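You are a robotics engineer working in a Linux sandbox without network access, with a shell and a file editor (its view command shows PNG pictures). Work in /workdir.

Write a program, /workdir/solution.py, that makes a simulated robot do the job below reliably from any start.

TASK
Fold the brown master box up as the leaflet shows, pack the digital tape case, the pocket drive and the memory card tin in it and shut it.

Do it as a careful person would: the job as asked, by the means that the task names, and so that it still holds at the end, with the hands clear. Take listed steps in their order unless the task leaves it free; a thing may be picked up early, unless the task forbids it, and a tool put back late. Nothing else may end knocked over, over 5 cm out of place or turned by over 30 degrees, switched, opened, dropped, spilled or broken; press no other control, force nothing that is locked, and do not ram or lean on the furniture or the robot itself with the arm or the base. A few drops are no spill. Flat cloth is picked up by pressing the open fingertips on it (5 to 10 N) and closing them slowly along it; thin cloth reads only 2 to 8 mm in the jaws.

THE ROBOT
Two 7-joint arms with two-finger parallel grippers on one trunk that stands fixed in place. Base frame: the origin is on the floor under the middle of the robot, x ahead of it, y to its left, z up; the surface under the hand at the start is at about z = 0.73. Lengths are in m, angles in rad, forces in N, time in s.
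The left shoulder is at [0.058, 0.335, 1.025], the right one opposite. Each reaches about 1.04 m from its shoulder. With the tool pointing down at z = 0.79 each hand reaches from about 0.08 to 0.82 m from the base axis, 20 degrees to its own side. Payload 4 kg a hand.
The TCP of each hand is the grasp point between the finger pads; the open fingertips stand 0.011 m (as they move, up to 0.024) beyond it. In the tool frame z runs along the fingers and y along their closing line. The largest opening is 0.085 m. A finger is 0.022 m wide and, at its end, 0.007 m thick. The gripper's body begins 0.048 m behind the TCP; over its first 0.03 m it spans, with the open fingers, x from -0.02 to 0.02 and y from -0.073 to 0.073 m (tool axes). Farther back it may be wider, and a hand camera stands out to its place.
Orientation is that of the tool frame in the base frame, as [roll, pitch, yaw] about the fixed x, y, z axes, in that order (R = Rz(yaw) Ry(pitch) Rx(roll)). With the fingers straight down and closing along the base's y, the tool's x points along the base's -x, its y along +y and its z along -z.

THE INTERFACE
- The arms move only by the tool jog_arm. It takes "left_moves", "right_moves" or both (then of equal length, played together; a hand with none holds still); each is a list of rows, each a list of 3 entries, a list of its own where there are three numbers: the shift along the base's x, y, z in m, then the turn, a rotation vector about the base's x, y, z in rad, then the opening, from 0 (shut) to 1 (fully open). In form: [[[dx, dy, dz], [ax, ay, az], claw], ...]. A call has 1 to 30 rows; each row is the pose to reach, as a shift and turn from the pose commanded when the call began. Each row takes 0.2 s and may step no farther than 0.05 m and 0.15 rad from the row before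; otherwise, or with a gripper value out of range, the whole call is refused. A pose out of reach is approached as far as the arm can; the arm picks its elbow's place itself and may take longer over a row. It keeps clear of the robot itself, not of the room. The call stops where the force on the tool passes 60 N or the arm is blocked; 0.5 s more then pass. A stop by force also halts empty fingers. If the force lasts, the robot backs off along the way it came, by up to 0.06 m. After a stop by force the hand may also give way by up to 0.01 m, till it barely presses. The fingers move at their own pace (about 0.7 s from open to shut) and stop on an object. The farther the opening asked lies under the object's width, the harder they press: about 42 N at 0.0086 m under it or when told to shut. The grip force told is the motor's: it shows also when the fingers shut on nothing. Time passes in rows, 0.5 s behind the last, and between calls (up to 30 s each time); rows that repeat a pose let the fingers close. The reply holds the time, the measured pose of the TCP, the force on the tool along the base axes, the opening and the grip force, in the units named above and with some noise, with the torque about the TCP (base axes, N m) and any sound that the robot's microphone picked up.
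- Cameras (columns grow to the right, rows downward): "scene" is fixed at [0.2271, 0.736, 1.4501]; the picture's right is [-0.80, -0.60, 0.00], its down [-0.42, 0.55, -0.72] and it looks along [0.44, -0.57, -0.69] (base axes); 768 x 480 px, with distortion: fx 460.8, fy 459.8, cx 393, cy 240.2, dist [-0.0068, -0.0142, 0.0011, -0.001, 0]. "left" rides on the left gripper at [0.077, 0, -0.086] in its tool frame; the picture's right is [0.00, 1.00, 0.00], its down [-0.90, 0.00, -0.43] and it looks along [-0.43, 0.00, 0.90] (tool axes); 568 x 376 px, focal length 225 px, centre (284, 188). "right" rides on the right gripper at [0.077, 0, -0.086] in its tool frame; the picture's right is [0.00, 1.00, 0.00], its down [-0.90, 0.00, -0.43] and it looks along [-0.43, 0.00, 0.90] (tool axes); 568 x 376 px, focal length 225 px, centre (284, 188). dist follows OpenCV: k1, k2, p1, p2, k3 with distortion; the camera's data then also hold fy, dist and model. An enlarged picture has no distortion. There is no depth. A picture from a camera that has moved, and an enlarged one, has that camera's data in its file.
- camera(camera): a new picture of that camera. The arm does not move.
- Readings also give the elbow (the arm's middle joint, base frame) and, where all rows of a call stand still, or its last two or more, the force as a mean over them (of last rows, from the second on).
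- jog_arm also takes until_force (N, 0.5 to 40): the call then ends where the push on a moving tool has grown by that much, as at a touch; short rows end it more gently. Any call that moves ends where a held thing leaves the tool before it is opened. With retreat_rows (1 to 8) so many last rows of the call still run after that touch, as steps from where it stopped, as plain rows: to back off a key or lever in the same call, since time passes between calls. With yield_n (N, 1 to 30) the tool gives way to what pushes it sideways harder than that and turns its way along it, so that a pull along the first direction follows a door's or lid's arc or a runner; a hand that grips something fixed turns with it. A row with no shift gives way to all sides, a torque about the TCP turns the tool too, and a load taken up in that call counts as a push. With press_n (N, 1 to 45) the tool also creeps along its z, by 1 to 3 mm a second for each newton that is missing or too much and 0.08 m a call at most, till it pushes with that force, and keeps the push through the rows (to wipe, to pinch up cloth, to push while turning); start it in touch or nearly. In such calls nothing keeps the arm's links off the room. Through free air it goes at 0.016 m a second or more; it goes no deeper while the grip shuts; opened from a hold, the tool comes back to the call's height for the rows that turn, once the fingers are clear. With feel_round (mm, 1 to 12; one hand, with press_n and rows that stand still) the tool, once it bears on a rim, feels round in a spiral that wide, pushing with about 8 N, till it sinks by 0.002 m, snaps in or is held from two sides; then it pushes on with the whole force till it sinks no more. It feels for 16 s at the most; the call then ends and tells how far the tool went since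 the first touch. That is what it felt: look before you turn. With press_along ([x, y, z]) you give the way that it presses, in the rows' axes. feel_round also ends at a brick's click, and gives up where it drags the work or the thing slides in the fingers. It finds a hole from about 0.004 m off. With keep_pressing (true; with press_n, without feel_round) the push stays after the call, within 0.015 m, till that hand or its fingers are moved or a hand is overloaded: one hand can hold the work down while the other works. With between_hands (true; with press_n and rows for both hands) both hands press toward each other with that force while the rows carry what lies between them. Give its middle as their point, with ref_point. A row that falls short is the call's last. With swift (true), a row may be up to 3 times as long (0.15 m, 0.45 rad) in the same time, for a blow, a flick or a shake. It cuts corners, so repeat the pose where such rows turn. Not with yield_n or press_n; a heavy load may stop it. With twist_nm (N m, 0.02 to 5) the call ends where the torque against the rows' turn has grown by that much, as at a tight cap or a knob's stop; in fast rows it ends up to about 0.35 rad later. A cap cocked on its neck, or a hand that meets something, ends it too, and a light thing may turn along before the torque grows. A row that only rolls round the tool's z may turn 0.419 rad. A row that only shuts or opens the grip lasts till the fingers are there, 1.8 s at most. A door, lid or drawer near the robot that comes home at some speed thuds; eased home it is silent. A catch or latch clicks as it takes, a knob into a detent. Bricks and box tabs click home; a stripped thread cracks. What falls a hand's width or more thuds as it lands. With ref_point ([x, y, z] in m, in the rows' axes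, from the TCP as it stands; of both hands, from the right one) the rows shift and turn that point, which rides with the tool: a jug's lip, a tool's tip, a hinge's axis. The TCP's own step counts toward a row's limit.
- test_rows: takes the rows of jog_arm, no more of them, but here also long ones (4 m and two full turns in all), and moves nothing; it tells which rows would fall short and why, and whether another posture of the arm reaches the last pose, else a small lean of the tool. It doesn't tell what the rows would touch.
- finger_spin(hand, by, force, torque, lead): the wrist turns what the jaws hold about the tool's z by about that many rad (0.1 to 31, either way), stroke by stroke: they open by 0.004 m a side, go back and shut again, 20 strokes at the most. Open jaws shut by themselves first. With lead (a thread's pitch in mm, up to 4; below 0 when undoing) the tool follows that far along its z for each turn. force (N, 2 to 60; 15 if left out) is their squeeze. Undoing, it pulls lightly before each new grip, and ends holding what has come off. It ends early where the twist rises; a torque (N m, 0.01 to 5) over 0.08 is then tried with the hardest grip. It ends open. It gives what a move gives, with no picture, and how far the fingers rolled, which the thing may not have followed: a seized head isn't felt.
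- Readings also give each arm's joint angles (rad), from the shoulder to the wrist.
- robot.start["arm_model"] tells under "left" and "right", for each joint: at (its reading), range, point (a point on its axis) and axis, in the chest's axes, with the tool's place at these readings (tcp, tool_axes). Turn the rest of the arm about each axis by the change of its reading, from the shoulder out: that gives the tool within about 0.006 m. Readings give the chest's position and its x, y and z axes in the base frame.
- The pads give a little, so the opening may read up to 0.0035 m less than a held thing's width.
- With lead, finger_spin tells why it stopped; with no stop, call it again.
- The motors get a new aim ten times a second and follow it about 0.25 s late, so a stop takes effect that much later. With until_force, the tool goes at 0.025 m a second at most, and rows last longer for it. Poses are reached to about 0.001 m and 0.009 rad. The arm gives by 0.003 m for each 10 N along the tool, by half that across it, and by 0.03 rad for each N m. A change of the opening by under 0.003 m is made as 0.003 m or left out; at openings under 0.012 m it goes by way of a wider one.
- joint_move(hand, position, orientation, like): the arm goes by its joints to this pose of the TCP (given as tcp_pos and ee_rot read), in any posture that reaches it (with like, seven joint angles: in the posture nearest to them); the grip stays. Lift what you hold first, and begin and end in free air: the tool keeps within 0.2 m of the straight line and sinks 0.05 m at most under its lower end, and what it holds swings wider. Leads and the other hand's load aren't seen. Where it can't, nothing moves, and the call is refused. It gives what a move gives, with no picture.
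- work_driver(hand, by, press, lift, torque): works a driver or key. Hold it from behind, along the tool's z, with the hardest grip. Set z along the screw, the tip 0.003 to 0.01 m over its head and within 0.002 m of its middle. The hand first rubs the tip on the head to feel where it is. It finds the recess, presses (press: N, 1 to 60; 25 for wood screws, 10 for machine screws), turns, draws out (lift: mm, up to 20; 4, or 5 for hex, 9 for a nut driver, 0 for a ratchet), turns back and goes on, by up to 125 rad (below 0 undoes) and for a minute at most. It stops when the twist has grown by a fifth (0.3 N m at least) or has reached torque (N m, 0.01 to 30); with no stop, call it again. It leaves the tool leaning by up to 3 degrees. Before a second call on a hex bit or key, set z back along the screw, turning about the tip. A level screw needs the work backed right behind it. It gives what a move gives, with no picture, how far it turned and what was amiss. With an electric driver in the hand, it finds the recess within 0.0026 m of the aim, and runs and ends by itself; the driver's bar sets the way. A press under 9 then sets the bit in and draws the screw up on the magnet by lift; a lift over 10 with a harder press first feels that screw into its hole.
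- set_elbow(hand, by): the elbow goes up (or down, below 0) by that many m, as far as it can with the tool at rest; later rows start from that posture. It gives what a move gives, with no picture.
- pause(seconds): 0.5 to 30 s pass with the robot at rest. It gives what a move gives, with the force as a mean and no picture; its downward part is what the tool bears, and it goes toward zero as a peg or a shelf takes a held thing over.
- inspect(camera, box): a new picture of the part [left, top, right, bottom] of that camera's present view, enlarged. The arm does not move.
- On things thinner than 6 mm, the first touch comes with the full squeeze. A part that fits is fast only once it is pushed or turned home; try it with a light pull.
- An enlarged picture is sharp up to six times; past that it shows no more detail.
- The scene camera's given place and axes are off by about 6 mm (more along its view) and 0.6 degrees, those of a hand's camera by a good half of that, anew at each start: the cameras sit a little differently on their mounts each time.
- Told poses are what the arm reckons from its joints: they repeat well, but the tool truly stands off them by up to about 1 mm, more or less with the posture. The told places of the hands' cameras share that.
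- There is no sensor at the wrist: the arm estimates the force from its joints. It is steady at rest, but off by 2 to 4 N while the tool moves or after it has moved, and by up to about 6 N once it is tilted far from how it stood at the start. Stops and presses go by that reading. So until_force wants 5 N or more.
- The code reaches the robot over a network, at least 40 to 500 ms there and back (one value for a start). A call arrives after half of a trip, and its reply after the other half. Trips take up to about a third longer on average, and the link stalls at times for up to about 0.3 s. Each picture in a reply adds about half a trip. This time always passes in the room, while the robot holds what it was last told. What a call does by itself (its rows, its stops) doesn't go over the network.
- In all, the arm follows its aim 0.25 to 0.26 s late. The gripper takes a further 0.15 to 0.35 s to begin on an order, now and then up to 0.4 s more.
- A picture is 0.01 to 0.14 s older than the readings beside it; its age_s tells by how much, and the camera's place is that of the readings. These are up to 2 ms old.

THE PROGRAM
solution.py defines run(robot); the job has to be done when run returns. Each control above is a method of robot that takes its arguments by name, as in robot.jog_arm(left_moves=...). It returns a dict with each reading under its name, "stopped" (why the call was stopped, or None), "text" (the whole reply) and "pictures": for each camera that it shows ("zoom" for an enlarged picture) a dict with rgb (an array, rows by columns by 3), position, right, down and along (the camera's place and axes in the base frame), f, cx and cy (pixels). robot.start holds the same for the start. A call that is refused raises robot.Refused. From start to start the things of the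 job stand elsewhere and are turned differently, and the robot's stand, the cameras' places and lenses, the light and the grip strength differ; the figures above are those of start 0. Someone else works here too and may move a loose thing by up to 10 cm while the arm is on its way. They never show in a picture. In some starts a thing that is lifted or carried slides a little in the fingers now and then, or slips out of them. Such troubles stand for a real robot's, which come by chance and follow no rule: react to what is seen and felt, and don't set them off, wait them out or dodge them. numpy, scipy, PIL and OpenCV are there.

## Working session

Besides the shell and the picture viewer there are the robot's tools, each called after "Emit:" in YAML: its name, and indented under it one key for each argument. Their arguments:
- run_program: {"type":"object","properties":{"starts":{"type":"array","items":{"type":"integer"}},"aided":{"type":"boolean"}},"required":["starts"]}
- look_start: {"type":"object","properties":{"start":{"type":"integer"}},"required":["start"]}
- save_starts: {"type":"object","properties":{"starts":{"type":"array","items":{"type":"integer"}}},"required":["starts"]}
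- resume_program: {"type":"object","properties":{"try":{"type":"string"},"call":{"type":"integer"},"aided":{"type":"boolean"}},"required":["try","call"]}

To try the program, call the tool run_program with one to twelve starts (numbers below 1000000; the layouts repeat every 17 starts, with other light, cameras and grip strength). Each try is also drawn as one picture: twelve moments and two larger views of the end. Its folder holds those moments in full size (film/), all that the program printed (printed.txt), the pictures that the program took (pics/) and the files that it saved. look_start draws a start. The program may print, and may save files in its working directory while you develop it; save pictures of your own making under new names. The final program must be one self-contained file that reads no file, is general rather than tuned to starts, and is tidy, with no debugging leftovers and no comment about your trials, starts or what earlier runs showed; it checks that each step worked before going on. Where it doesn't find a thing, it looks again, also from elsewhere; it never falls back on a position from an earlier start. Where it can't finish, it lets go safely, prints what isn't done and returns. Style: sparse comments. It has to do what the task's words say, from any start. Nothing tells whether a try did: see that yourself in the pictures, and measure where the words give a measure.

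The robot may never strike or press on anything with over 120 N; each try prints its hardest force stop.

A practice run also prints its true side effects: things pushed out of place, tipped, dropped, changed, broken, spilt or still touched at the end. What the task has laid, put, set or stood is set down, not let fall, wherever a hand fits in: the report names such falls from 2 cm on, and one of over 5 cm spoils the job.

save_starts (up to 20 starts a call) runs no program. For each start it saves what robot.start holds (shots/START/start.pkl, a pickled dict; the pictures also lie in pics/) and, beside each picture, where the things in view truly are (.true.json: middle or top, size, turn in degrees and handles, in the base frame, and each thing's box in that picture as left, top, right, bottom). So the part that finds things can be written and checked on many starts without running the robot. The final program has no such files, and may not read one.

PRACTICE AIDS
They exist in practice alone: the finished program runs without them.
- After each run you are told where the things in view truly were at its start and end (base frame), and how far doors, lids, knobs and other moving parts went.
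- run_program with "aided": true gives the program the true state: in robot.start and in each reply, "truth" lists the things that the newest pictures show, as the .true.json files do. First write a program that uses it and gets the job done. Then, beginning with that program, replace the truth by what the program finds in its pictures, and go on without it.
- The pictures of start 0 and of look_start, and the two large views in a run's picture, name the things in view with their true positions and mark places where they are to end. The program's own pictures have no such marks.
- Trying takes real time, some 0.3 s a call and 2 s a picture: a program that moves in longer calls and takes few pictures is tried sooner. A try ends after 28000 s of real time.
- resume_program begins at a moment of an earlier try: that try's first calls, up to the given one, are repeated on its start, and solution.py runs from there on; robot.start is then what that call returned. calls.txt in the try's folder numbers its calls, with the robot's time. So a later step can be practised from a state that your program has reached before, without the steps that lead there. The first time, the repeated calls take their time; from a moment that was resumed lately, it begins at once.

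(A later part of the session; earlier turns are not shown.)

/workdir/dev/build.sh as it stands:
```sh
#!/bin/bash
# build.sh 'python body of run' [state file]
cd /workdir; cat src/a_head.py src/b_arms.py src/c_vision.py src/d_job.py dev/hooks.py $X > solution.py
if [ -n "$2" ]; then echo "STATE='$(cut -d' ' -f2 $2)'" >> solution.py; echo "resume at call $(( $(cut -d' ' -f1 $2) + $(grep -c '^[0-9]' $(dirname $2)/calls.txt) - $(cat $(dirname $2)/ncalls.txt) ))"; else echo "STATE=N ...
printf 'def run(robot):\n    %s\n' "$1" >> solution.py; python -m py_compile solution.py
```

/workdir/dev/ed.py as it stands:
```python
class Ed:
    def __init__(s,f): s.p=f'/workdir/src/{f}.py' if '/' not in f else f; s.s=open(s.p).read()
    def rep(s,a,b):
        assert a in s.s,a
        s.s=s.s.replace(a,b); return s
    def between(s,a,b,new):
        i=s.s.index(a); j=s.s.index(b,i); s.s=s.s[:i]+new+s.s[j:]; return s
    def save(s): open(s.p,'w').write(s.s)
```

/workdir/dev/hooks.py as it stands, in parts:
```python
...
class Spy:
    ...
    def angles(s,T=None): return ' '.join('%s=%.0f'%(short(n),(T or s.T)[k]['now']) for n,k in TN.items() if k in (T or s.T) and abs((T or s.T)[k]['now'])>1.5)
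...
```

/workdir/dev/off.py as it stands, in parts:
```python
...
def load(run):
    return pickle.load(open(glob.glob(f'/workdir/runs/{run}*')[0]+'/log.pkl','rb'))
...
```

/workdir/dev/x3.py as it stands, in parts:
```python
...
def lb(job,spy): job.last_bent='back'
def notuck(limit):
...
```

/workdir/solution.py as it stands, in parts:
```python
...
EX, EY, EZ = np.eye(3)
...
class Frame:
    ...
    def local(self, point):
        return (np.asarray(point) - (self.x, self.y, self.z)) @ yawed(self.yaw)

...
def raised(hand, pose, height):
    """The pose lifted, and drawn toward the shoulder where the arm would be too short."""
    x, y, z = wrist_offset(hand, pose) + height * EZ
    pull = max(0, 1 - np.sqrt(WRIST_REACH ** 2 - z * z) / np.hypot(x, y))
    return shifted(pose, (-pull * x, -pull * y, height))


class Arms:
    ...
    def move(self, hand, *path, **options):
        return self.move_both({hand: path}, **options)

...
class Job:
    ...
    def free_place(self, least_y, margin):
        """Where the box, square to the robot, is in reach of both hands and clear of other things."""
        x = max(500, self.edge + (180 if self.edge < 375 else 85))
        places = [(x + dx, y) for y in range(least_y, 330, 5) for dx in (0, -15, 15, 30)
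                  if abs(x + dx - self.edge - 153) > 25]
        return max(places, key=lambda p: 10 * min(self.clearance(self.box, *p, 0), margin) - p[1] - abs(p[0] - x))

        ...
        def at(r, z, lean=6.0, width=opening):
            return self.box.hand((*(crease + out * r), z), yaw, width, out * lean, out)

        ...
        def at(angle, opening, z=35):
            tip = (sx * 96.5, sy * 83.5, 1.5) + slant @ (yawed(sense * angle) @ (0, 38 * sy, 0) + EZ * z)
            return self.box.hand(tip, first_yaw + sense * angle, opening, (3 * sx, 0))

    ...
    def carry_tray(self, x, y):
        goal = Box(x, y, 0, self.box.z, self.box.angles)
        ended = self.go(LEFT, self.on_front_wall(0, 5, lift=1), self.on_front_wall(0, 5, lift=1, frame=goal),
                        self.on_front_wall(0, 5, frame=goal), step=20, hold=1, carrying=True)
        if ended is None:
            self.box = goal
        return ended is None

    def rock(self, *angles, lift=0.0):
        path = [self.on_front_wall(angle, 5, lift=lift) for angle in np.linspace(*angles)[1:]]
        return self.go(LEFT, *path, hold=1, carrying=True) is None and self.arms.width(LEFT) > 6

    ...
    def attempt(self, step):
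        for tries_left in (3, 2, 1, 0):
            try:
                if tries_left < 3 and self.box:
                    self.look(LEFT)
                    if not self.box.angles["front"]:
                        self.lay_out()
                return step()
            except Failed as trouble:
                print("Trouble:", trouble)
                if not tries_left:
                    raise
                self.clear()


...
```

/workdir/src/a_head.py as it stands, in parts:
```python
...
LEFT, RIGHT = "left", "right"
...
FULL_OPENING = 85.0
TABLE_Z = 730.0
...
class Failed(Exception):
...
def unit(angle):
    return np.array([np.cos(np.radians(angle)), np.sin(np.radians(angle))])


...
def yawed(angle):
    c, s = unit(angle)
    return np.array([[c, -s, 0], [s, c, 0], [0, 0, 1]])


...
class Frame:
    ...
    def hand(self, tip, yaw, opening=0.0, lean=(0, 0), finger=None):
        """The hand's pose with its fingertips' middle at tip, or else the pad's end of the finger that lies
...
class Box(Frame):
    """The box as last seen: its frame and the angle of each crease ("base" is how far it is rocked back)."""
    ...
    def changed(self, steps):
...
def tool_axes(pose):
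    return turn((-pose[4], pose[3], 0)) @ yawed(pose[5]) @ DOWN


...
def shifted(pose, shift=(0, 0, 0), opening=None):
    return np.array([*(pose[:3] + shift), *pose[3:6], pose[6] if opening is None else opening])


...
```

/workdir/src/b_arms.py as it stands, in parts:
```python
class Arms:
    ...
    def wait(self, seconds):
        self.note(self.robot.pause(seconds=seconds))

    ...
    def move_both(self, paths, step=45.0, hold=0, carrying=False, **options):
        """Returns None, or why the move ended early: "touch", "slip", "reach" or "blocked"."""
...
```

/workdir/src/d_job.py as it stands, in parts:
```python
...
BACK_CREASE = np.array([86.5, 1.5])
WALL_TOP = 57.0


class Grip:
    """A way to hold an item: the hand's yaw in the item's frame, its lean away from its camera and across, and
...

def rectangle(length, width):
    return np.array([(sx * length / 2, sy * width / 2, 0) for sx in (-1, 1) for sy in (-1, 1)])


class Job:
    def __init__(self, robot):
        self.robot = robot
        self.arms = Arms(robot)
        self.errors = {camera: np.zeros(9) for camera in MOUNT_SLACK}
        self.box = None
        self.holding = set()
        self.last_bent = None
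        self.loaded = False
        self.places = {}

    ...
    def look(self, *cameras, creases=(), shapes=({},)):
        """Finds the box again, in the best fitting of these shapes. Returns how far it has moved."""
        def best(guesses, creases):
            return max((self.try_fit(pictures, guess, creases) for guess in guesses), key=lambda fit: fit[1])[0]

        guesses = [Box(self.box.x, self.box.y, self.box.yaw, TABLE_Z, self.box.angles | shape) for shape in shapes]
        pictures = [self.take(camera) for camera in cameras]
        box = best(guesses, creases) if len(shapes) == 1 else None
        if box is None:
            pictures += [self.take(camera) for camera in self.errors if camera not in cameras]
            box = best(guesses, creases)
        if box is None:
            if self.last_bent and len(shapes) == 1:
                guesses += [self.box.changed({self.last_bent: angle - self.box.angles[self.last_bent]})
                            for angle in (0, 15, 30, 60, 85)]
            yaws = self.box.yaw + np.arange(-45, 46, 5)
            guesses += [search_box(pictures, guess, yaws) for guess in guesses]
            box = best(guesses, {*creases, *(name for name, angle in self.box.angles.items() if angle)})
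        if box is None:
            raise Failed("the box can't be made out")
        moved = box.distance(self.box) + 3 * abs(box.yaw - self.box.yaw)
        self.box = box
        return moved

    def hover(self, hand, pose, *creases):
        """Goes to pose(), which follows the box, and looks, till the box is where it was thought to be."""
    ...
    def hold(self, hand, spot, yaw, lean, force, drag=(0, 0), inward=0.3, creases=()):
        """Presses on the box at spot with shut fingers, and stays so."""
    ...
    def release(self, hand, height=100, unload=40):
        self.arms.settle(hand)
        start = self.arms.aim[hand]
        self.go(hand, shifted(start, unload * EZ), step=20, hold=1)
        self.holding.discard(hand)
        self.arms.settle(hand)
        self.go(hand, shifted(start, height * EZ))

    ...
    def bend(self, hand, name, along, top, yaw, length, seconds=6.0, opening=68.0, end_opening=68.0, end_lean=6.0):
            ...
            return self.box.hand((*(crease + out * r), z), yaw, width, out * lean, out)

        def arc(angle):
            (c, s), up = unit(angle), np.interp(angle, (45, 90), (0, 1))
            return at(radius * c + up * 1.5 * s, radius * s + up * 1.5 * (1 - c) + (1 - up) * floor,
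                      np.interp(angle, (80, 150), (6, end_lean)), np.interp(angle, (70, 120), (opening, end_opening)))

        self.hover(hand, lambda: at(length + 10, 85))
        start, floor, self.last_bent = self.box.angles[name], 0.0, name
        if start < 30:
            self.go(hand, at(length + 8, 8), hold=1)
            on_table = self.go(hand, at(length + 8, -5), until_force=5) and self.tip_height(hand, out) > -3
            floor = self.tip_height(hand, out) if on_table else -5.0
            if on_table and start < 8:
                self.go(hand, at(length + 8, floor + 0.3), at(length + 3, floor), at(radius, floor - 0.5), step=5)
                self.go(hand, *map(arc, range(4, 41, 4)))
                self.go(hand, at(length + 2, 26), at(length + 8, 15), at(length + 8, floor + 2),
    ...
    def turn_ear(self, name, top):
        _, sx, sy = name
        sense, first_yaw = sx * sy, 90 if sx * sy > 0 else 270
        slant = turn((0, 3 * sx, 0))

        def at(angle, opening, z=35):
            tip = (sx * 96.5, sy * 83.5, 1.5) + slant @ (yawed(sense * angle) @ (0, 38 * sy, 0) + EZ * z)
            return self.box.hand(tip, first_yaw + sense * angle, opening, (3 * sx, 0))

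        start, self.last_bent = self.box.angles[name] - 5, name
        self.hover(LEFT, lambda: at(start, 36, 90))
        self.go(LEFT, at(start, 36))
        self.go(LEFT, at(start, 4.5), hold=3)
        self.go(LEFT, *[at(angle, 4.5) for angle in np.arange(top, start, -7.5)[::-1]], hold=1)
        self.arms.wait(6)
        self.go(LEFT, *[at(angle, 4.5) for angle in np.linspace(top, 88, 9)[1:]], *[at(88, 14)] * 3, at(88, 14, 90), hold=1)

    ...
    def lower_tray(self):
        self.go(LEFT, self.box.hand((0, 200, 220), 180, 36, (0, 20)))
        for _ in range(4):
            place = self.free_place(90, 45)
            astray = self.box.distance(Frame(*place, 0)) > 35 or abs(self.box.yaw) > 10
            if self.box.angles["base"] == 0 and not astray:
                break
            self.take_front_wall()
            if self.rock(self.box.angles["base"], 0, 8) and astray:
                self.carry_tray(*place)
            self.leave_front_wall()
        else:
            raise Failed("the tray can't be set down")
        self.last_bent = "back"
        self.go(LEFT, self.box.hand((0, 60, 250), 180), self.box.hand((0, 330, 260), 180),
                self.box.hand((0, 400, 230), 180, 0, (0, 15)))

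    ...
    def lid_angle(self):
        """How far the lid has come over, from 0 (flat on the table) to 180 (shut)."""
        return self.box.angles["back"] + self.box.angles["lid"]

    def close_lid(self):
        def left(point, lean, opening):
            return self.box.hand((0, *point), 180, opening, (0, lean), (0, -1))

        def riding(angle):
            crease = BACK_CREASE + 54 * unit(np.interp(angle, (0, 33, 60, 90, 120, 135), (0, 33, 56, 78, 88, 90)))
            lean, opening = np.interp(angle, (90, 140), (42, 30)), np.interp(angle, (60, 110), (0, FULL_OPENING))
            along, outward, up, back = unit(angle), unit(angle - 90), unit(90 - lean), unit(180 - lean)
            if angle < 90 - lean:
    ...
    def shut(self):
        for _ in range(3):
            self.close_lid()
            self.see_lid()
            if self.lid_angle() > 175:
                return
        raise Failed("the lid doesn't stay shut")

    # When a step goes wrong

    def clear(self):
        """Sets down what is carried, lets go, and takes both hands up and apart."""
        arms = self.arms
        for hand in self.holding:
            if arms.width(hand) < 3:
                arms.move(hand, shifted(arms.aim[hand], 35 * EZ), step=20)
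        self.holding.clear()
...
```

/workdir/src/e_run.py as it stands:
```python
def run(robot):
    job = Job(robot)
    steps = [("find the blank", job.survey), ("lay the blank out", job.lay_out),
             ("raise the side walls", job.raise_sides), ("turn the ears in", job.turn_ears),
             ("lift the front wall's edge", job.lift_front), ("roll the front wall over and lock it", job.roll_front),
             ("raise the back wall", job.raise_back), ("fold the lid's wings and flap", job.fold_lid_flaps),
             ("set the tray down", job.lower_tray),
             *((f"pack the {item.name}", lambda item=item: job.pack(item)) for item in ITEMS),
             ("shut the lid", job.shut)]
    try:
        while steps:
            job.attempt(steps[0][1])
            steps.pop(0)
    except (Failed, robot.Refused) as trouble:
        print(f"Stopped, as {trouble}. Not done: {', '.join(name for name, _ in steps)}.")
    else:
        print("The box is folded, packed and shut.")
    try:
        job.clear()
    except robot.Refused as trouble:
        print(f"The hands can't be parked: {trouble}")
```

```bash
cd /workdir && cat dev/off.py dev/t5.py; tail -48 runs/074_start23/calls.txt | cut -c1-170; ls runs/074_start23/pics | tail -40
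```

```text
import pickle,glob,sys,time
for f in ('a_head','b_arms','c_vision','d_job'): exec(open(f'/workdir/src/{f}.py').read())
exec(open('/workdir/dev/hooks.py').read())
from PIL import Image
def load(run):
    return pickle.load(open(glob.glob(f'/workdir/runs/{run}*')[0]+'/log.pkl','rb'))
def pic(d): return Picture(d['camera'],d['data'],np.r_[d['errors'][d['camera']],0,0,0][:9])
def bx(d): b=d['box']; return Box(b['x'],b['y'],b['yaw'],b['z'],b['angles'])
def overlay(p,box,S=2,color=(0,255,255),match=True):
    im=cv2.resize((255*(np.asarray(p.data['rgb'])/255.)**0.75).astype(np.uint8),None,fx=S,fy=S,interpolation=cv2.INTER_CUBIC)
    if box is not None:
        px=p.project(edge_points(box)[0]); px=px[p.inside(px)]
        for q in px: cv2.circle(im,tuple(np.round((q+.5)*S-.5).astype(int)),1,color,-1)
        if match:
            m=match_outline(p,box,3)
            for q in m[2]: cv2.circle(im,tuple(np.round((q+.5)*S-.5).astype(int)),2,(255,0,0),-1)
    return im
def mont(ims,n,W=None,out='/workdir/v/r.png'):
    W=W or 1700//n; H=int(W*376/568); m=np.zeros((H*((len(ims)+n-1)//n),W*n,3),np.uint8)
    for j,im in enumerate(ims): m[(j//n)*H:(j//n+1)*H,(j%n)*W:(j%n+1)*W]=cv2.resize(im,(W,H),interpolation=cv2.INTER_AREA)
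    Image.fromarray(m).save(out)
def terr(b,d):
    t=d['truth'].get('brown master box')
    return np.array([b.x-t['centre'][0]*1e3,b.y-t['centre'][1]*1e3,b.yaw-t['yaw']]) if t else None
import json,os
def shot(k):
    st=pickle.load(open(f'/workdir/shots/{k}/start.pkl','rb')); T={}
    for f in glob.glob(f'/workdir/shots/{k}/pics/*.true.json'):
        j=json.load(open(f)); j=j if isinstance(j,list) else j.get('things',j)
        for t in j: T[t['name']]=t
    return {c:Picture(c,d,np.zeros(9)) for c,d in st['pictures'].items()},T
# t5.py run:call,call run:call ...
exec(open('/workdir/dev/off.py').read())
import os
if os.path.exists('/workdir/v/r.png'): os.remove('/workdir/v/r.png')
ims=[]
for arg in sys.argv[1:]:
    run,calls=arg.split(':'); L=load(run)
    if not calls: print(run,' '.join('%d%s:%s'%(d['call'],d['camera'][0],d['fn'][0][:4]) for d in L)); continue
    for d in L:
        if str(d['call']) not in calls.split(','): continue
        p=pic(d); b0=bx(d) if d['box'] else None
        if 'measure' in d:
            n=d['measure']; a=np.arange(-15,121.); sc=crease_scores(p,b0,n,a); b0.angles[n]=a[sc.argmax()]
        ims.append(overlay(p,b0,match=False))
if ims: mont(ims,3,W=520)
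361 601.5 s camera
362 601.7 s camera
363 601.8 s camera
364 603.7 s jog_arm
365 605.5 s jog_arm
366 605.5 s camera
367 607.0 s jog_arm
368 608.9 s jog_arm
369 611.1 s jog_arm
370 613.8 s jog_arm
371 615.0 s jog_arm
372 615.8 s jog_arm
373 617.1 s jog_arm
374 619.1 s jog_arm
375 620.1 s jog_arm
376 620.1 s camera
377 620.3 s camera
378 620.4 s camera
379 622.9 s jog_arm
380 624.3 s jog_arm
381 625.6 s jog_arm
382 626.8 s jog_arm
383 628.0 s jog_arm
384 630.5 s jog_arm
385 630.6 s camera
386 630.7 s camera
387 630.8 s camera
388 632.4 s jog_arm
389 633.1 s jog_arm
390 633.9 s jog_arm
391 634.9 s jog_arm
392 634.9 s camera
393 635.1 s camera
394 635.2 s camera
395 636.7 s jog_arm
396 637.5 s jog_arm
397 639.0 s jog_arm
398 640.0 s jog_arm
399 640.1 s camera
400 640.2 s camera
401 640.3 s camera
402 641.8 s jog_arm
403 642.5 s jog_arm
404 643.3 s jog_arm
405 644.3 s jog_arm
406 644.3 s camera
407 644.5 s camera
408 644.6 s camera
405_scene.json
405_scene.png
408_right.json
408_right.png
409_left.json
409_left.png
410_scene.json
410_scene.png
413_right.json
413_right.png
423_right.json
423_right.png
424_left.json
424_left.png
425_scene.json
425_scene.png
432_left.json
432_left.png
433_right.json
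433_right.png
434_scene.json
434_scene.png
439_left.json
439_left.png
440_right.json
440_right.png
441_scene.json
441_scene.png
446_left.json
446_left.png
447_right.json
447_right.png
448_scene.json
448_scene.png
453_scene.json
453_scene.png
454_left.json
454_left.png
455_right.json
455_right.png
```

View /workdir/runs/074_start23/film.png

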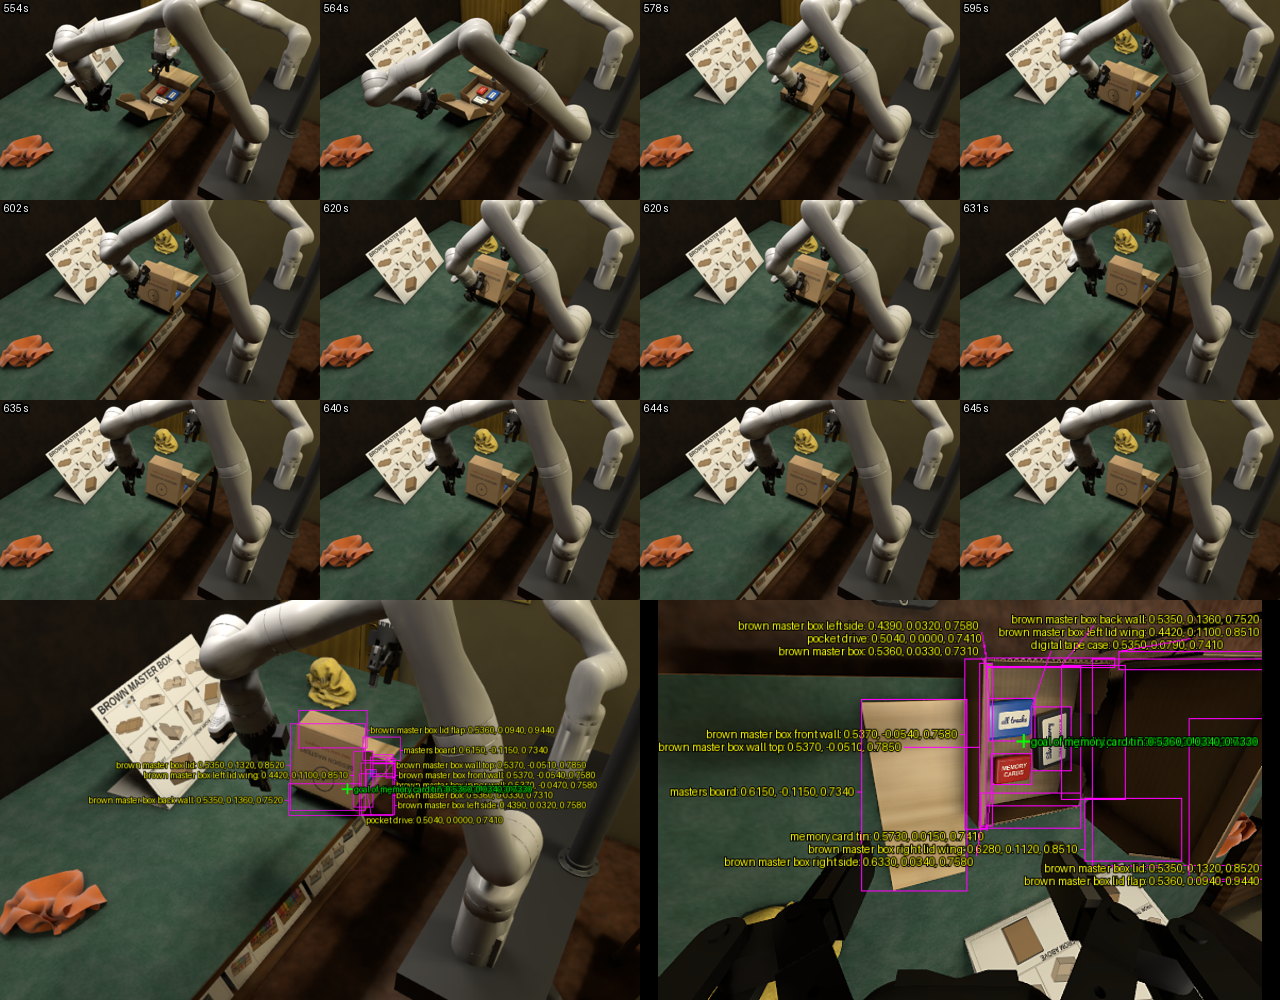

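```bash
cd /workdir && cat > /tmp/a.py <<'EOF'
exec(open('/workdir/dev/off.py').read())
L=load('074')
s=Spy.__new__(Spy)
for d in L:
    t=d['truth'].get('brown master box'); b=d['box']
    print(d['call'],d['camera'],d['fn'][:3],t and (np.round(np.array(t['centre'])*1e3),t['yaw']),'bel %.0f %.0f'%(b['x'],b['y']),s.angles(d['truth']) if d['truth'] else '')
EOF
python /tmp/a.py | cut -c1-220; python dev/t5.py 074:31,32,33,36,46,47,48,55,56
```

```text
3 right ['look', 'hover', 'hold'] (array([544.,  92., 731.]), 0.0) bel 544 93 FW=90 WT=85 IW=94 BW=33 LF=53 LS=89 LBE=84 RS=89 RFE=90 RBE=84
7 left ['look', 'hover', 'close_lid'] (array([544.,  92., 731.]), 0.0) bel 543 93 FW=90 WT=90 IW=90 BW=33 LF=53 LS=89 LBE=84 RS=89 RFE=90 RBE=84
8 right ['look', 'hover', 'close_lid'] (array([544.,  92., 731.]), 0.0) bel 543 93 FW=90 WT=90 IW=90 BW=33 LF=53 LS=89 LBE=84 RS=89 RFE=90 RBE=84
9 scene ['look', 'hover', 'close_lid'] (array([544.,  92., 731.]), 0.0) bel 543 93 FW=90 WT=90 IW=90 BW=33 LF=53 LS=89 LBE=84 RS=89 RFE=90 RBE=84
17 right ['look', 'close_lid', 'c'] (array([544.,  90., 731.]), -1.0) bel 544 94 FW=90 WT=90 BW=90 L=67 LF=52 LS=90 LLW=90 LBE=90 RS=90 RLW=91 RBE=90
18 left ['look', 'close_lid', 'c'] (array([544.,  90., 731.]), -1.0) bel 544 94 FW=90 WT=90 BW=90 L=67 LF=52 LS=90 LLW=90 LBE=90 RS=90 RLW=91 RBE=90
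19 scene ['look', 'close_lid', 'c'] (array([544.,  90., 731.]), -1.0) bel 544 94 FW=90 WT=90 IW=89 BW=90 L=67 LF=52 LS=90 LLW=90 RS=90 RLW=91 RBE=90
28 scene ['shut', 'attempt', 'drive'] (array([542.,  89., 731.]), -1.0) bel 543 91 FW=90 WT=90 IW=89 BW=51 L=52 LF=42 LS=90 LLW=90 LBE=87 RS=90 RLW=91 RBE=87
31 right ['look', 'see_lid', 'shut'] (array([542.,  89., 731.]), -1.0) bel 543 91 FW=90 WT=90 IW=89 BW=51 L=52 LF=42 LLW=90 LBE=87 RLW=91 RBE=87
32 left ['look', 'see_lid', 'shut'] (array([542.,  89., 731.]), -1.0) bel 543 91 FW=90 WT=90 IW=89 BW=51 L=52 LF=42 LLW=90 LBE=87 RLW=91 RBE=87
33 scene ['look', 'see_lid', 'shut'] (array([542.,  89., 731.]), -1.0) bel 543 91 FW=90 WT=90 IW=89 BW=51 L=52 LF=42 LLW=90 LBE=87 RLW=91 RBE=87
36 right ['look', 'hover', 'hold'] (array([542.,  89., 731.]), -1.0) bel 542 91 FW=90 WT=90 IW=89 BW=51 L=52 LF=42 LS=90 LLW=90 LBE=87 RS=90 RLW=91
46 right ['look', 'close_lid', 'c'] (array([538.,  35., 731.]), 0.0) bel 541 90 FW=90 WT=90 IW=89 BW=64 L=59 LF=42 LLW=88 LBE=100 RLW=88 RBE=100
47 left ['look', 'close_lid', 'c'] (array([538.,  35., 731.]), 0.0) bel 541 90 FW=90 WT=90 IW=89 BW=65 L=59 LF=42 LLW=88 LBE=100 RLW=88 RBE=101
48 scene ['look', 'close_lid', 'c'] (array([538.,  35., 731.]), 0.0) bel 541 90 FW=90 WT=90 IW=89 BW=65 L=59 LF=42 LLW=88 LBE=100 RLW=88 RBE=101
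55 left ['look', 'attempt', 'drive'] (array([536.,  33., 731.]), 1.0) bel 541 90 FW=90 WT=90 IW=89 BW=52 L=52 LF=42 LS=89 LLW=86 RS=89 RLW=87
56 right ['look', 'attempt', 'drive'] (array([536.,  33., 731.]), 1.0) bel 541 90 FW=90 WT=90 IW=89 BW=52 L=52 LF=42 LS=89 LLW=86 RS=89 RLW=87
57 scene ['look', 'attempt', 'drive'] (array([536.,  33., 731.]), 1.0) bel 541 90 FW=90 WT=90 IW=89 BW=52 L=52 LF=42 LS=89 LLW=86 RS=89 RLW=87
62 left ['look', 'attempt', 'drive'] (array([536.,  33., 731.]), 1.0) bel 541 90 FW=90 WT=90 IW=89 BW=52 L=52 LF=42 LS=89 LLW=86 RS=89 RLW=87
63 right ['look', 'attempt', 'drive'] (array([536.,  33., 731.]), 1.0) bel 541 90 FW=90 WT=90 IW=89 BW=52 L=52 LF=42 LS=89 LLW=86 RS=89 RLW=87
64 scene ['look', 'attempt', 'drive'] (array([536.,  33., 731.]), 1.0) bel 541 90 FW=90 WT=90 IW=89 BW=52 L=52 LF=42 LS=89 LLW=86 RS=89 RLW=87
69 left ['look', 'attempt', 'drive'] (array([536.,  33., 731.]), 1.0) bel 541 90 FW=90 WT=90 IW=89 BW=52 L=52 LF=42 LS=89 LLW=86 RS=89 RLW=87
70 right ['look', 'attempt', 'drive'] (array([536.,  33., 731.]), 1.0) bel 541 90 FW=90 WT=90 IW=89 BW=52 L=52 LF=42 LS=89 LLW=86 RS=89 RLW=87
71 scene ['look', 'attempt', 'drive'] (array([536.,  33., 731.]), 1.0) bel 541 90 FW=90 WT=90 IW=89 BW=52 L=52 LF=42 LS=89 LLW=86 RS=89 RLW=87
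76 scene ['run', '<module>', '_run_code'] (array([536.,  33., 731.]), 1.0) bel 541 90 FW=90 WT=90 IW=89 BW=52 L=52 LF=42 LS=89 LLW=86 RS=89 RLW=87
77 left ['run', '<module>', '_run_code'] (array([536.,  33., 731.]), 1.0) bel 541 90 FW=90 WT=90 IW=89 BW=52 L=52 LF=42 LS=89 LLW=86 RS=89 RLW=87
78 right ['run', '<module>', '_run_code'] (array([536.,  33., 731.]), 1.0) bel 541 90 FW=90 WT=90 IW=89 BW=52 L=52 LF=42 LS=89 LLW=86 RS=89 RLW=87
```

View /workdir/v/r.png

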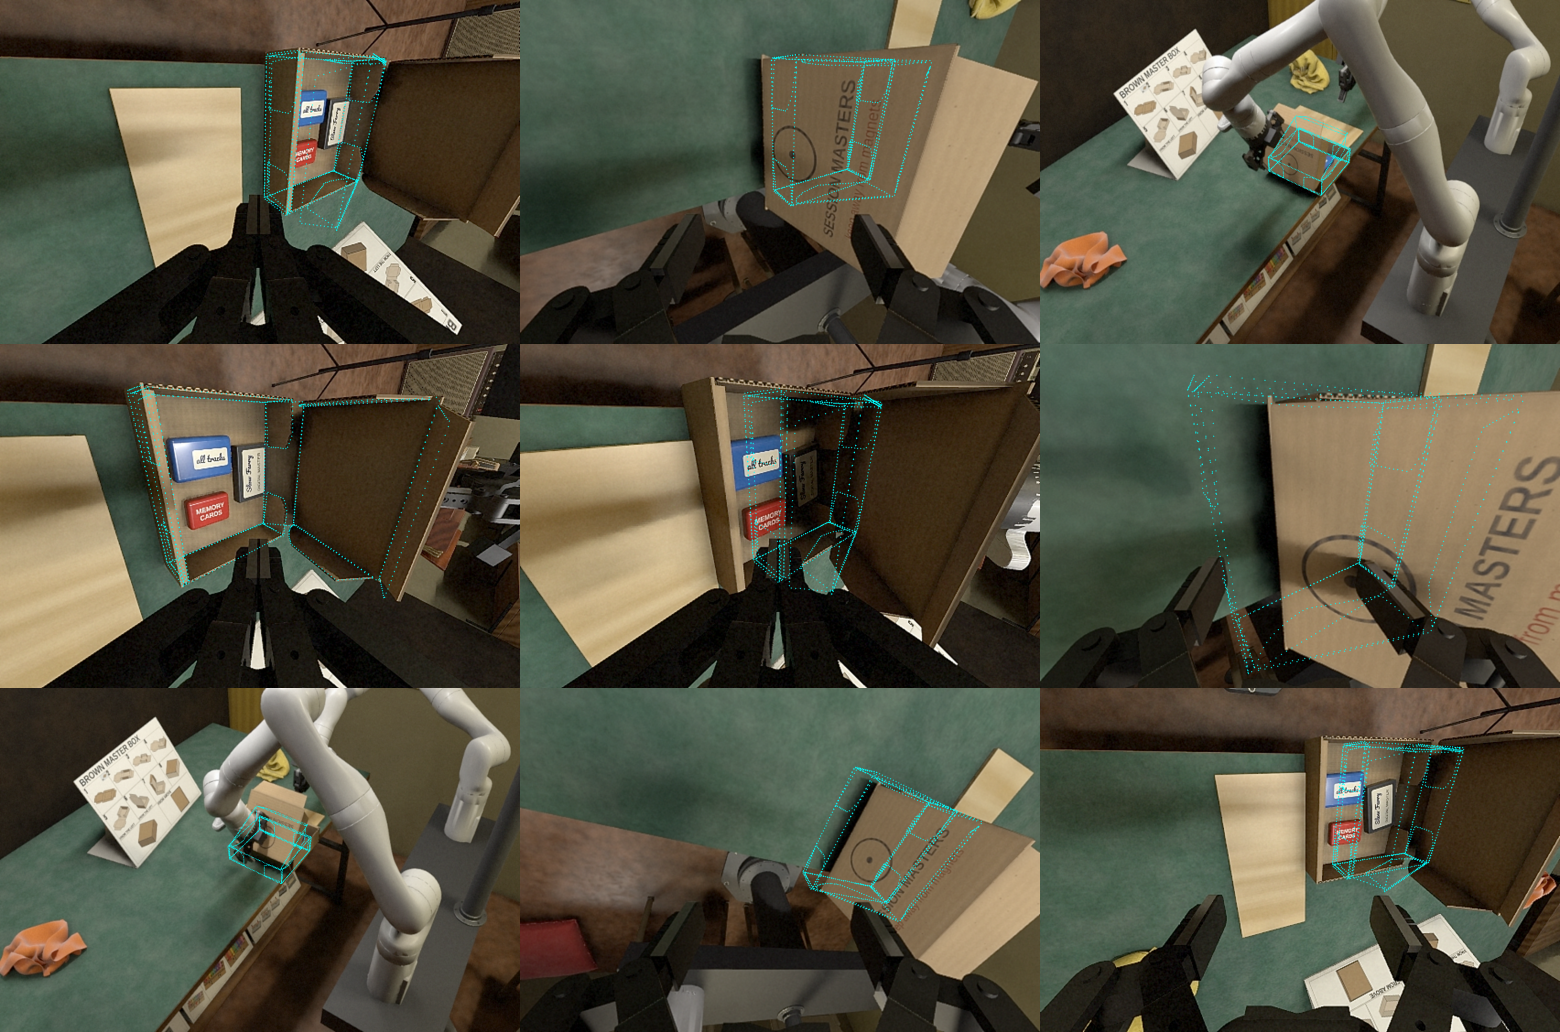

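```bash
cd /workdir && cat > /tmp/e.py <<'EOF'
exec(open('/workdir/dev/ed.py').read())
e=Ed('d_job')
e.rep('''WALL_TOP = 57.0
''','''WALL_TOP = 57.0
LID_SHAPES = [dict(back=back, lid=lid, flap=flap) for back, lid, flap in (
    (88, 92, 87), (88, 76, 95), (88, 76, 52), (88, 60, 52), (75, 50, 52), (52, 52, 45), (48, 25, 52), (33, 0, 52))]
''')
e.rep('''def rectangle(length, width):''','''def half_folded(name):
    return [{name: angle} for angle in (0, 15, 30, 60, 85)]


def rectangle(length, width):''')
e.rep("        self.last_bent = None\n","        self.other_shapes = []\n")
e.rep('''        guesses = [Box(self.box.x, self.box.y, self.box.yaw, TABLE_Z, self.box.angles | shape) for shape in shapes]
''','''        def shaped(shapes):
            return [Box(self.box.x, self.box.y, self.box.yaw, TABLE_Z, self.box.angles | shape) for shape in shapes]

        guesses = shaped(shapes)
''')
e.rep('''            if self.last_bent and len(shapes) == 1:
                guesses += [self.box.changed({self.last_bent: angle - self.box.angles[self.last_bent]})
                            for angle in (0, 15, 30, 60, 85)]
''','''            if len(shapes) == 1:
                guesses += shaped(self.other_shapes)
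''')
e.rep("start, floor, self.last_bent = self.box.angles[name], 0.0, name","start, floor, self.other_shapes = self.box.angles[name], 0.0, half_folded(name)")
e.rep("start, self.last_bent = self.box.angles[name] - 5, name","start, self.other_shapes = self.box.angles[name] - 5, half_folded(name)")
e.rep('self.last_bent = "back"','self.other_shapes = half_folded("back")')
e.between("    def close_lid(self):","    # When a step goes wrong",'''    def left_finger(self, point, lean, opening):
        return self.box.hand((0, *point), 180, opening, (0, lean), (0, -1))

    def riding(self, angle, distance=None):
        """The left hand's pose with a finger on the lid, that far from the lid's crease."""
        crease = BACK_CREASE + 54 * unit(np.interp(angle, (0, 33, 60, 90, 120, 135), (0, 33, 56, 78, 88, 90)))
        lean, opening = np.interp(angle, (90, 140), (42, 30)), np.interp(angle, (60, 110), (0, FULL_OPENING))
        along, outward, up, back = unit(angle), unit(angle - 90), unit(90 - lean), unit(180 - lean)
        if angle < 90 - lean:
            return self.left_finger(crease + 162 * along + 1.5 * outward - 13 * back - 22 * up, lean, opening)
        proud = min((y * back + z * up) @ outward for y, z in ((0, 0), (7, 0), (13, 6)))
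        distance = distance or np.interp(angle, (90, 130, 150, 160, 180), (140, 95, 85, 78, 73))
        return self.left_finger(crease + distance * along + (1.5 - proud) * outward, lean, opening)

    def right_finger(self, y, z):
        return self.box.hand((0, *((y, z) - 7 * unit(42))), 0, 0, (0, -42))

    def raise_lid(self):
        self.go(RIGHT, self.box.hand((0, -190, 170), -20, 0, (0, -25)))
        if self.lid_angle() < 125:
            self.hold(RIGHT, (0, -71, WALL_TOP + 5), 0, (0, -42), 30, inward=0, creases=("back",))
        self.other_shapes = LID_SHAPES
        if self.lid_angle() < 48:
            self.hover(LEFT, lambda: self.left_finger((340, 200), 42, 0), "back")
            under = self.riding(max(self.lid_angle(), 8))
            self.go(LEFT, *(shifted(under, yawed(self.box.yaw) @ (0, y, -3)) for y in (37, 9)))
            path = map(self.riding, [*np.arange(self.lid_angle() + 5, 135, 5), 135])
        elif self.lid_angle() < 125 and self.box.angles["lid"] > 35:
            # The wings of a lid that is bent already would catch on the ears, so the back wall goes first.
            self.go(LEFT, *(self.left_finger(point, 38, 0) for point in ((220, 160), (165, 60), (150, 36))))
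            self.go(LEFT, self.left_finger((94, 40), 38, 0), self.left_finger((92, 52), 38, 0), step=6)
            path = [self.riding(145, distance) for distance in range(10, 90, 10)]
        else:
            start = min(self.lid_angle(), 160) - 12
            self.go(LEFT, shifted(self.riding(start), -90 * tool_axes(self.riding(start))[:, 2]))
            path = map(self.riding, [*np.arange(start, 135, 5), max(start, 135)])
        self.go(LEFT, *path, hold=1)
        if self.holding:
            self.release(RIGHT, 15, 30)
        self.go(RIGHT, self.right_finger(-145, 85), step=20)
        self.go(LEFT, *map(self.riding, range(145, 161, 5)), hold=1)

    def tuck_flap(self, deeper):
        def on_flap(angle):
            return right(*((86.5, 55.5) + 161 * unit(160) + 38 * unit(160 + angle) + 1.5 * unit(70 + angle)))

        def right(y, z):
            return self.right_finger(y + deeper, z)

        self.go(RIGHT, right(-135, 115), hold=1)
        self.box.angles.update(back=87, lid=73, flap=52)
        self.look(RIGHT, creases=("back", "lid", "flap"))
        self.go(LEFT, self.riding(160), step=5, hold=1)
        self.go(RIGHT, on_flap(35), *map(on_flap, range(45, 112, 6)), step=10, hold=1)
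        self.arms.move_both({LEFT: [self.riding(166), self.riding(171), self.riding(176)],
                             RIGHT: [right(-65, 71.5), right(-67, 70), right(-69, 70)]}, step=3, hold=1)
        self.go(RIGHT, right(-95, 80), right(-155, 115), step=15)
        self.go(LEFT, self.riding(182), step=3, hold=1)
        self.arms.wait(2)

    def lid_stays(self):
        self.go(RIGHT, self.box.hand((0, -190, 130), 0, 0, (0, -35)), hold=1)
        self.arms.wait(5)
        self.look(RIGHT, creases=("back", "lid"), shapes=LID_SHAPES)
        print('  lid %.0f+%.0f' % (self.box.angles["back"], self.box.angles["lid"]), end='')
        return self.lid_angle() > 175

    def shut(self):
        """The left finger only eases off at first, so that a lid that springs back can be tucked in anew."""
        self.raise_lid()
        for deeper in (0, 2, 4):
            self.tuck_flap(deeper)
            self.go(LEFT, shifted(self.riding(182), yawed(self.box.yaw) @ (0, 8, 12)), self.riding(162, 76), step=5)
            if self.lid_stays():
                break
        self.go(LEFT, shifted(self.riding(182), yawed(self.box.yaw) @ (0, 130, 150)))
        if not self.lid_stays():
            raise Failed("the lid doesn't stay shut")

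''')
e.save()
s=open('/workdir/dev/x3.py').read()
s=s[:s.index('def lb(')]+'''def notuck(limit,times):
  def f(job,spy):
    go=job.go; tuck=job.tuck_flap; n=[0]
    def g(hand,*path,**o):
        if n[0]<=times and hand==RIGHT and len(path)==13 and o.get('step')==10: path=path[:limit]
        return go(hand,*path,**o)
    mb=job.arms.move_both
    def m(paths,**o):
        if n[0]<=times and len(paths)==2: paths={LEFT:paths[LEFT]}
        return mb(paths,**o)
    def c(d):
        n[0]+=1; tuck(d); spy.camera(camera='scene'); t=spy.T.get('brown master box'); print(' <',spy.calls,spy.angles({k:v for k,v in spy.T.items() if k in ('back wall','lid','lid flap')}),t['centre'][:2],'>',end='')
    job.go=g; job.tuck_flap=c; job.arms.move_both=m
  return f
'''
open('/workdir/dev/x3.py','w').write(s)
EOF
python /tmp/e.py; grep -n last_bent src/*; X=dev/x3.py dev/build.sh 'job,spy=drive(robot,[notuck(7,4)]+STEPS[12:],STATE)' runs/065_start23/state_pack2.txt
```

```text
resume at call 330
```

Emit:
resume_program:
  try: "065_start23"
  call: 330
  aided: true

```text
start 23: the program ran to its end; ended at 743 s after 139 calls; force stops 0; side effects: none; picture: runs/075_start23/film.png
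truly, at the start (base frame, m): brown master box middle [0.66, 0.211, 0.731], turned 20.0 degrees; digital tape case middle [0.524, -0.097, 0.747], turned 88.0 degrees; brown master box inside top [0.66, 0.213, 0.733], turned 20.0 degrees; pocket drive middle [0.612, -0.1, 0.747], turned 88.0 degrees; memory card tin middle [0.7, -0.103, 0.747], turned 88.0 degrees; brown master box left back ear middle [0.506, 0.275, 0.731], turned to 0.0 degrees (shut 90.0, open 0.0); brown master box back wall middle [0.622, 0.318, 0.731], turned to -0.0 degrees (shut 90.0, open 0.0); brown master box left side middle [0.545, 0.169, 0.731], turned to 0.0 degrees (shut 90.0, open 0.0); brown master box left lid wing middle [0.478, 0.384, 0.731], turned to 0.0 degrees (shut 90.0, open 0.0); brown master box lid middle [0.585, 0.419, 0.731], turned to 0.0 degrees (shut 90.0, open 0.0); brown master box right back ear middle [0.738, 0.359, 0.731], turned to 0.0 degrees (shut 90.0, open 0.0); brown master box right lid wing middle [0.689, 0.461, 0.731], turned to 0.0 degrees (shut 90.0, open 0.0); brown master box right side middle [0.776, 0.253, 0.731], turned to 0.0 degrees (shut 90.0, open 0.0); brown master box left front ear middle [0.583, 0.063, 0.731], turned to -0.0 degrees (shut 90.0, open 0.0); brown master box front wall middle [0.699, 0.105, 0.731], turned to -0.0 degrees (shut 90.0, open 0.0); brown master box lid flap middle [0.549, 0.516, 0.731], turned to 0.0 degrees (shut 90.0, open 0.0)
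truly, at the end (base frame, m): brown master box wall top middle [0.543, -0.011, 0.784], turned to 92.8 degrees (shut 90.0, open 0.0); masters board middle [0.612, -0.1, 0.734], turned 88.0 degrees; brown master box front wall middle [0.543, -0.014, 0.758], turned to 89.5 degrees (shut 90.0, open 0.0); brown master box inner wall middle [0.543, -0.007, 0.758], turned to 86.5 degrees (shut 90.0, open 0.0); brown master box lid flap middle [0.543, -0.002, 0.761], turned to 87.0 degrees (shut 90.0, open 0.0); brown master box back wall middle [0.543, 0.16, 0.758], turned to 87.6 degrees (shut 90.0, open 0.0); brown master box lid middle [0.543, 0.08, 0.784], turned to 92.7 degrees (shut 90.0, open 0.0); brown master box left lid wing middle [0.451, 0.076, 0.763], turned to 89.5 degrees (shut 90.0, open 0.0); brown master box right lid wing middle [0.635, 0.077, 0.763], turned to 90.3 degrees (shut 90.0, open 0.0); brown master box left side middle [0.446, 0.073, 0.758], turned to 89.8 degrees (shut 90.0, open 0.0); brown master box right side middle [0.639, 0.073, 0.758], turned to 89.8 degrees (shut 90.0, open 0.0); yellow choir t-shirt middle [0.83, -0.354, 0.763], its own corners (two of the hem, then the upper outer ends) [[0.764, -0.357, 0.731], [0.82, -0.359, 0.731], [0.858, -0.453, 0.731], [0.772, -0.276, 0.736]], the middle of its top edge [0.912, -0.36, 0.732], 20% lying open
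truly, parts that move: brown master box left back ear turns from 90 (shut) to 0 (open) degrees: 0 at the start, 0 to 90 on the way, 89.5 at the end; brown master box back wall turns from 90 (shut) to 0 (open) degrees: -0 at the start, -0 to 90.5 on the way, 87.6 at the end; brown master box left side turns from 90 (shut) to 0 (open) degrees: 0 at the start, 0 to 89.8 on the way, 89.8 at the end; brown master box left lid wing turns from 90 (shut) to 0 (open) degrees: 0 at the start, 0 to 90.1 on the way, 89.5 at the end; brown master box lid turns from 90 (shut) to 0 (open) degrees: 0 at the start, -1.1 to 92.7 on the way, 92.7 at the end; brown master box right back ear turns from 90 (shut) to 0 (open) degrees: 0 at the start, 0 to 90 on the way, 89.5 at the end; brown master box right lid wing turns from 90 (shut) to 0 (open) degrees: 0 at the start, 0 to 91 on the way, 90.3 at the end; brown master box right side turns from 90 (shut) to 0 (open) degrees: 0 at the start, 0 to 89.8 on the way, 89.8 at the end
 < 26 BW=90 L=86 LF=34 [0.543, 0.09] >  lid 87+74 < 43 BW=87 L=89 LF=32 [0.543, 0.085] >  lid 85+76 < 60 BW=88 L=89 LF=33 [0.543, 0.082] >  lid 85+76  lid 53+50Trouble: the lid doesn't stay shut
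 < 102 BW=88 L=89 LF=33 [0.543, 0.076] >  lid 87+74 < 119 BW=88 L=93 LF=87 [0.543, 0.073] >  lid 89+91  lid 88+90 [12] c132 F15 542,72,0.1;END FW=90 WT=93 IW=86 BW=88 L=93 LF=87 LS=90 LLW=90 LBE=90 RS=90 RLW=90 RFE=90 RBE=90
```

```bash
cd /workdir && rm -rf keep/src_075 && cp -r src keep/src_075
python - <<'EOF'
import re
p='/workdir/src/d_job.py'; s=open(p).read()
s=''.join(l for l in s.splitlines(True) if "end='')" not in l)
open(p,'w').write(s)
EOF
cat > dev/final.sh <<'EOF'
#!/bin/bash
cd /workdir; cat src/a_head.py src/b_arms.py src/c_vision.py src/d_job.py src/e_run.py > solution.py; python -m py_compile solution.py; wc -l solution.py; md5sum solution.py
EOF
chmod +x dev/final.sh; dev/final.sh; grep -n "print" solution.py; awk 'length>120{print FILENAME":"FNR": "length": "$0}' src/*.py; python -m pyflakes solution.py 2>&1 | head; grep -n -B3 -A1 '^class \|^def ' solution.py | awk 'NR<0'; python - <<'EOF'
L=open('/workdir/solution.py').read().split('\n')
for i,l in enumerate(L):
    if l.startswith(('def ','class ')) and not (L[i-1]=='' and L[i-2]=='') and not L[i-1].startswith('#'): print('blank',i+1,l)
EOF
```

```text
1412 solution.py
de6f134cce17e0613848b6e59a710932  solution.py
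224:            print(f"The {hand} arm keeps its posture: {trouble}")
707:        free = bare | cv2.dilate(self.footprint(box), np.ones((3, 3))) | (GRID[..., 0] < self.edge + 12)
714:    def footprint(box):
1381:                print("Trouble:", trouble)
1406:        print(f"Stopped, as {trouble}. Not done: {', '.join(name for name, _ in steps)}.")
1408:        print("The box is folded, packed and shut.")
1412:        print(f"The hands can't be parked: {trouble}")
src/c_vision.py:252: 122:         depths = [size / 2 - sign * local[..., k] for k, size in enumerate((item.length, item.width)) for sign in (-1, 1)]
src/d_job.py:299: 121:             self.go(hand, *map(arc, np.arange(top - 10, 90, -10)), at(22, length - 6, 6, min(opening, end_opening + 20)),
src/d_job.py:343: 124:         self.go(LEFT, *[at(angle, 4.5) for angle in np.linspace(top, 88, 9)[1:]], *[at(88, 14)] * 3, at(88, 14, 90), hold=1)
src/d_job.py:403: 123:         self.go(RIGHT, at(-45, 48, 10, 45), at(-49, 39, 8, 39.5), at(-55, 31, 6, 33), at(-61.2, 26, 4, 27), step=4, hold=1)
src/d_job.py:491: 122:             if (self.rock(start, 0, 8) and self.carry_tray(*self.free_place(90, 45)) and self.rock(0, 87, 21, lift=-1.5)):
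src/d_job.py:592: 123:             return on_back_wall or any((np.abs(near.local(tips)[:, :2]) < (other.length / 2, other.width / 2)).all(1).any()
src/d_job.py:659: 129:             self.go(RIGHT, raised(RIGHT, self.arms.aim[RIGHT], height / 2), raised(RIGHT, self.arms.aim[RIGHT], height), step=30)
src/d_job.py:806: 121:             arms.move(RIGHT, shifted(arms.aim[RIGHT], (TABLE_Z - arms.aim[RIGHT][2]) * EZ), until_force=5, carrying=True)
python3.13: No module named pyflakes
```

```bash
cd /workdir && cat > /tmp/e.py <<'EOF'
exec(open('/workdir/dev/ed.py').read())
Ed('c_vision').rep("""        depths = [size / 2 - sign * local[..., k] for k, size in enumerate((item.length, item.width)) for sign in (-1, 1)]
""","""        depths = [size / 2 - sign * local[..., k]
                  for k, size in enumerate((item.length, item.width)) for sign in (-1, 1)]
""").save()
e=Ed('d_job')
e.rep("""            self.go(hand, *map(arc, np.arange(top - 10, 90, -10)), at(22, length - 6, 6, min(opening, end_opening + 20)),
                    at(22, length + 30, 6, min(opening, end_opening + 20)), at(-130, length + 55), hold=1)
""","""            narrow = min(opening, end_opening + 20)
            self.go(hand, *map(arc, np.arange(top - 10, 90, -10)), at(22, length - 6, 6, narrow),
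                    at(22, length + 30, 6, narrow), at(-130, length + 55), hold=1)
""")
e.rep("""        self.go(LEFT, *[at(angle, 4.5) for angle in np.linspace(top, 88, 9)[1:]], *[at(88, 14)] * 3, at(88, 14, 90), hold=1)
""","""        self.go(LEFT, *[at(angle, 4.5) for angle in np.linspace(top, 88, 9)[1:]],
                *[at(88, 14)] * 3, at(88, 14, 90), hold=1)
""")
e.rep("""at(-55, 31, 6, 33), at(-61.2, 26, 4, 27), step=4, hold=1)
""","""at(-55, 31, 6, 33), at(-61.2, 26, 4, 27),
                step=4, hold=1)
""")
e.rep("""            if (self.rock(start, 0, 8) and self.carry_tray(*self.free_place(90, 45)) and self.rock(0, 87, 21, lift=-1.5)):
""","""            placed = self.rock(start, 0, 8) and self.carry_tray(*self.free_place(90, 45))
            if placed and self.rock(0, 87, 21, lift=-1.5):
""")
e.rep("""            return on_back_wall or any((np.abs(near.local(tips)[:, :2]) < (other.length / 2, other.width / 2)).all(1).any()
                                       for other, near in self.places.items() if near and other is not item)
""","""            return on_back_wall or any(
                (np.abs(near.local(tips)[:, :2]) < (other.length / 2, other.width / 2)).all(1).any()
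                for other, near in self.places.items() if near and other is not item)
""")
e.rep("""            self.go(RIGHT, raised(RIGHT, self.arms.aim[RIGHT], height / 2), raised(RIGHT, self.arms.aim[RIGHT], height), step=30)
""","""            self.go(RIGHT, *(raised(RIGHT, self.arms.aim[RIGHT], lift) for lift in (height / 2, height)), step=30)
""")
e.rep("""            arms.move(RIGHT, shifted(arms.aim[RIGHT], (TABLE_Z - arms.aim[RIGHT][2]) * EZ), until_force=5, carrying=True)
""","""            down = shifted(arms.aim[RIGHT], (TABLE_Z - arms.aim[RIGHT][2]) * EZ)
            arms.move(RIGHT, down, until_force=5, carrying=True)
""")
e.rep("            except Failed as trouble:\n","            except (Failed, self.robot.Refused) as trouble:\n")
e.save()
EOF
python /tmp/e.py; dev/final.sh; awk 'length>120' solution.py; cp solution.py keep/final_076.py
```

```text
1419 solution.py
008cb770dc002516647eb98e2604b897  solution.py
```

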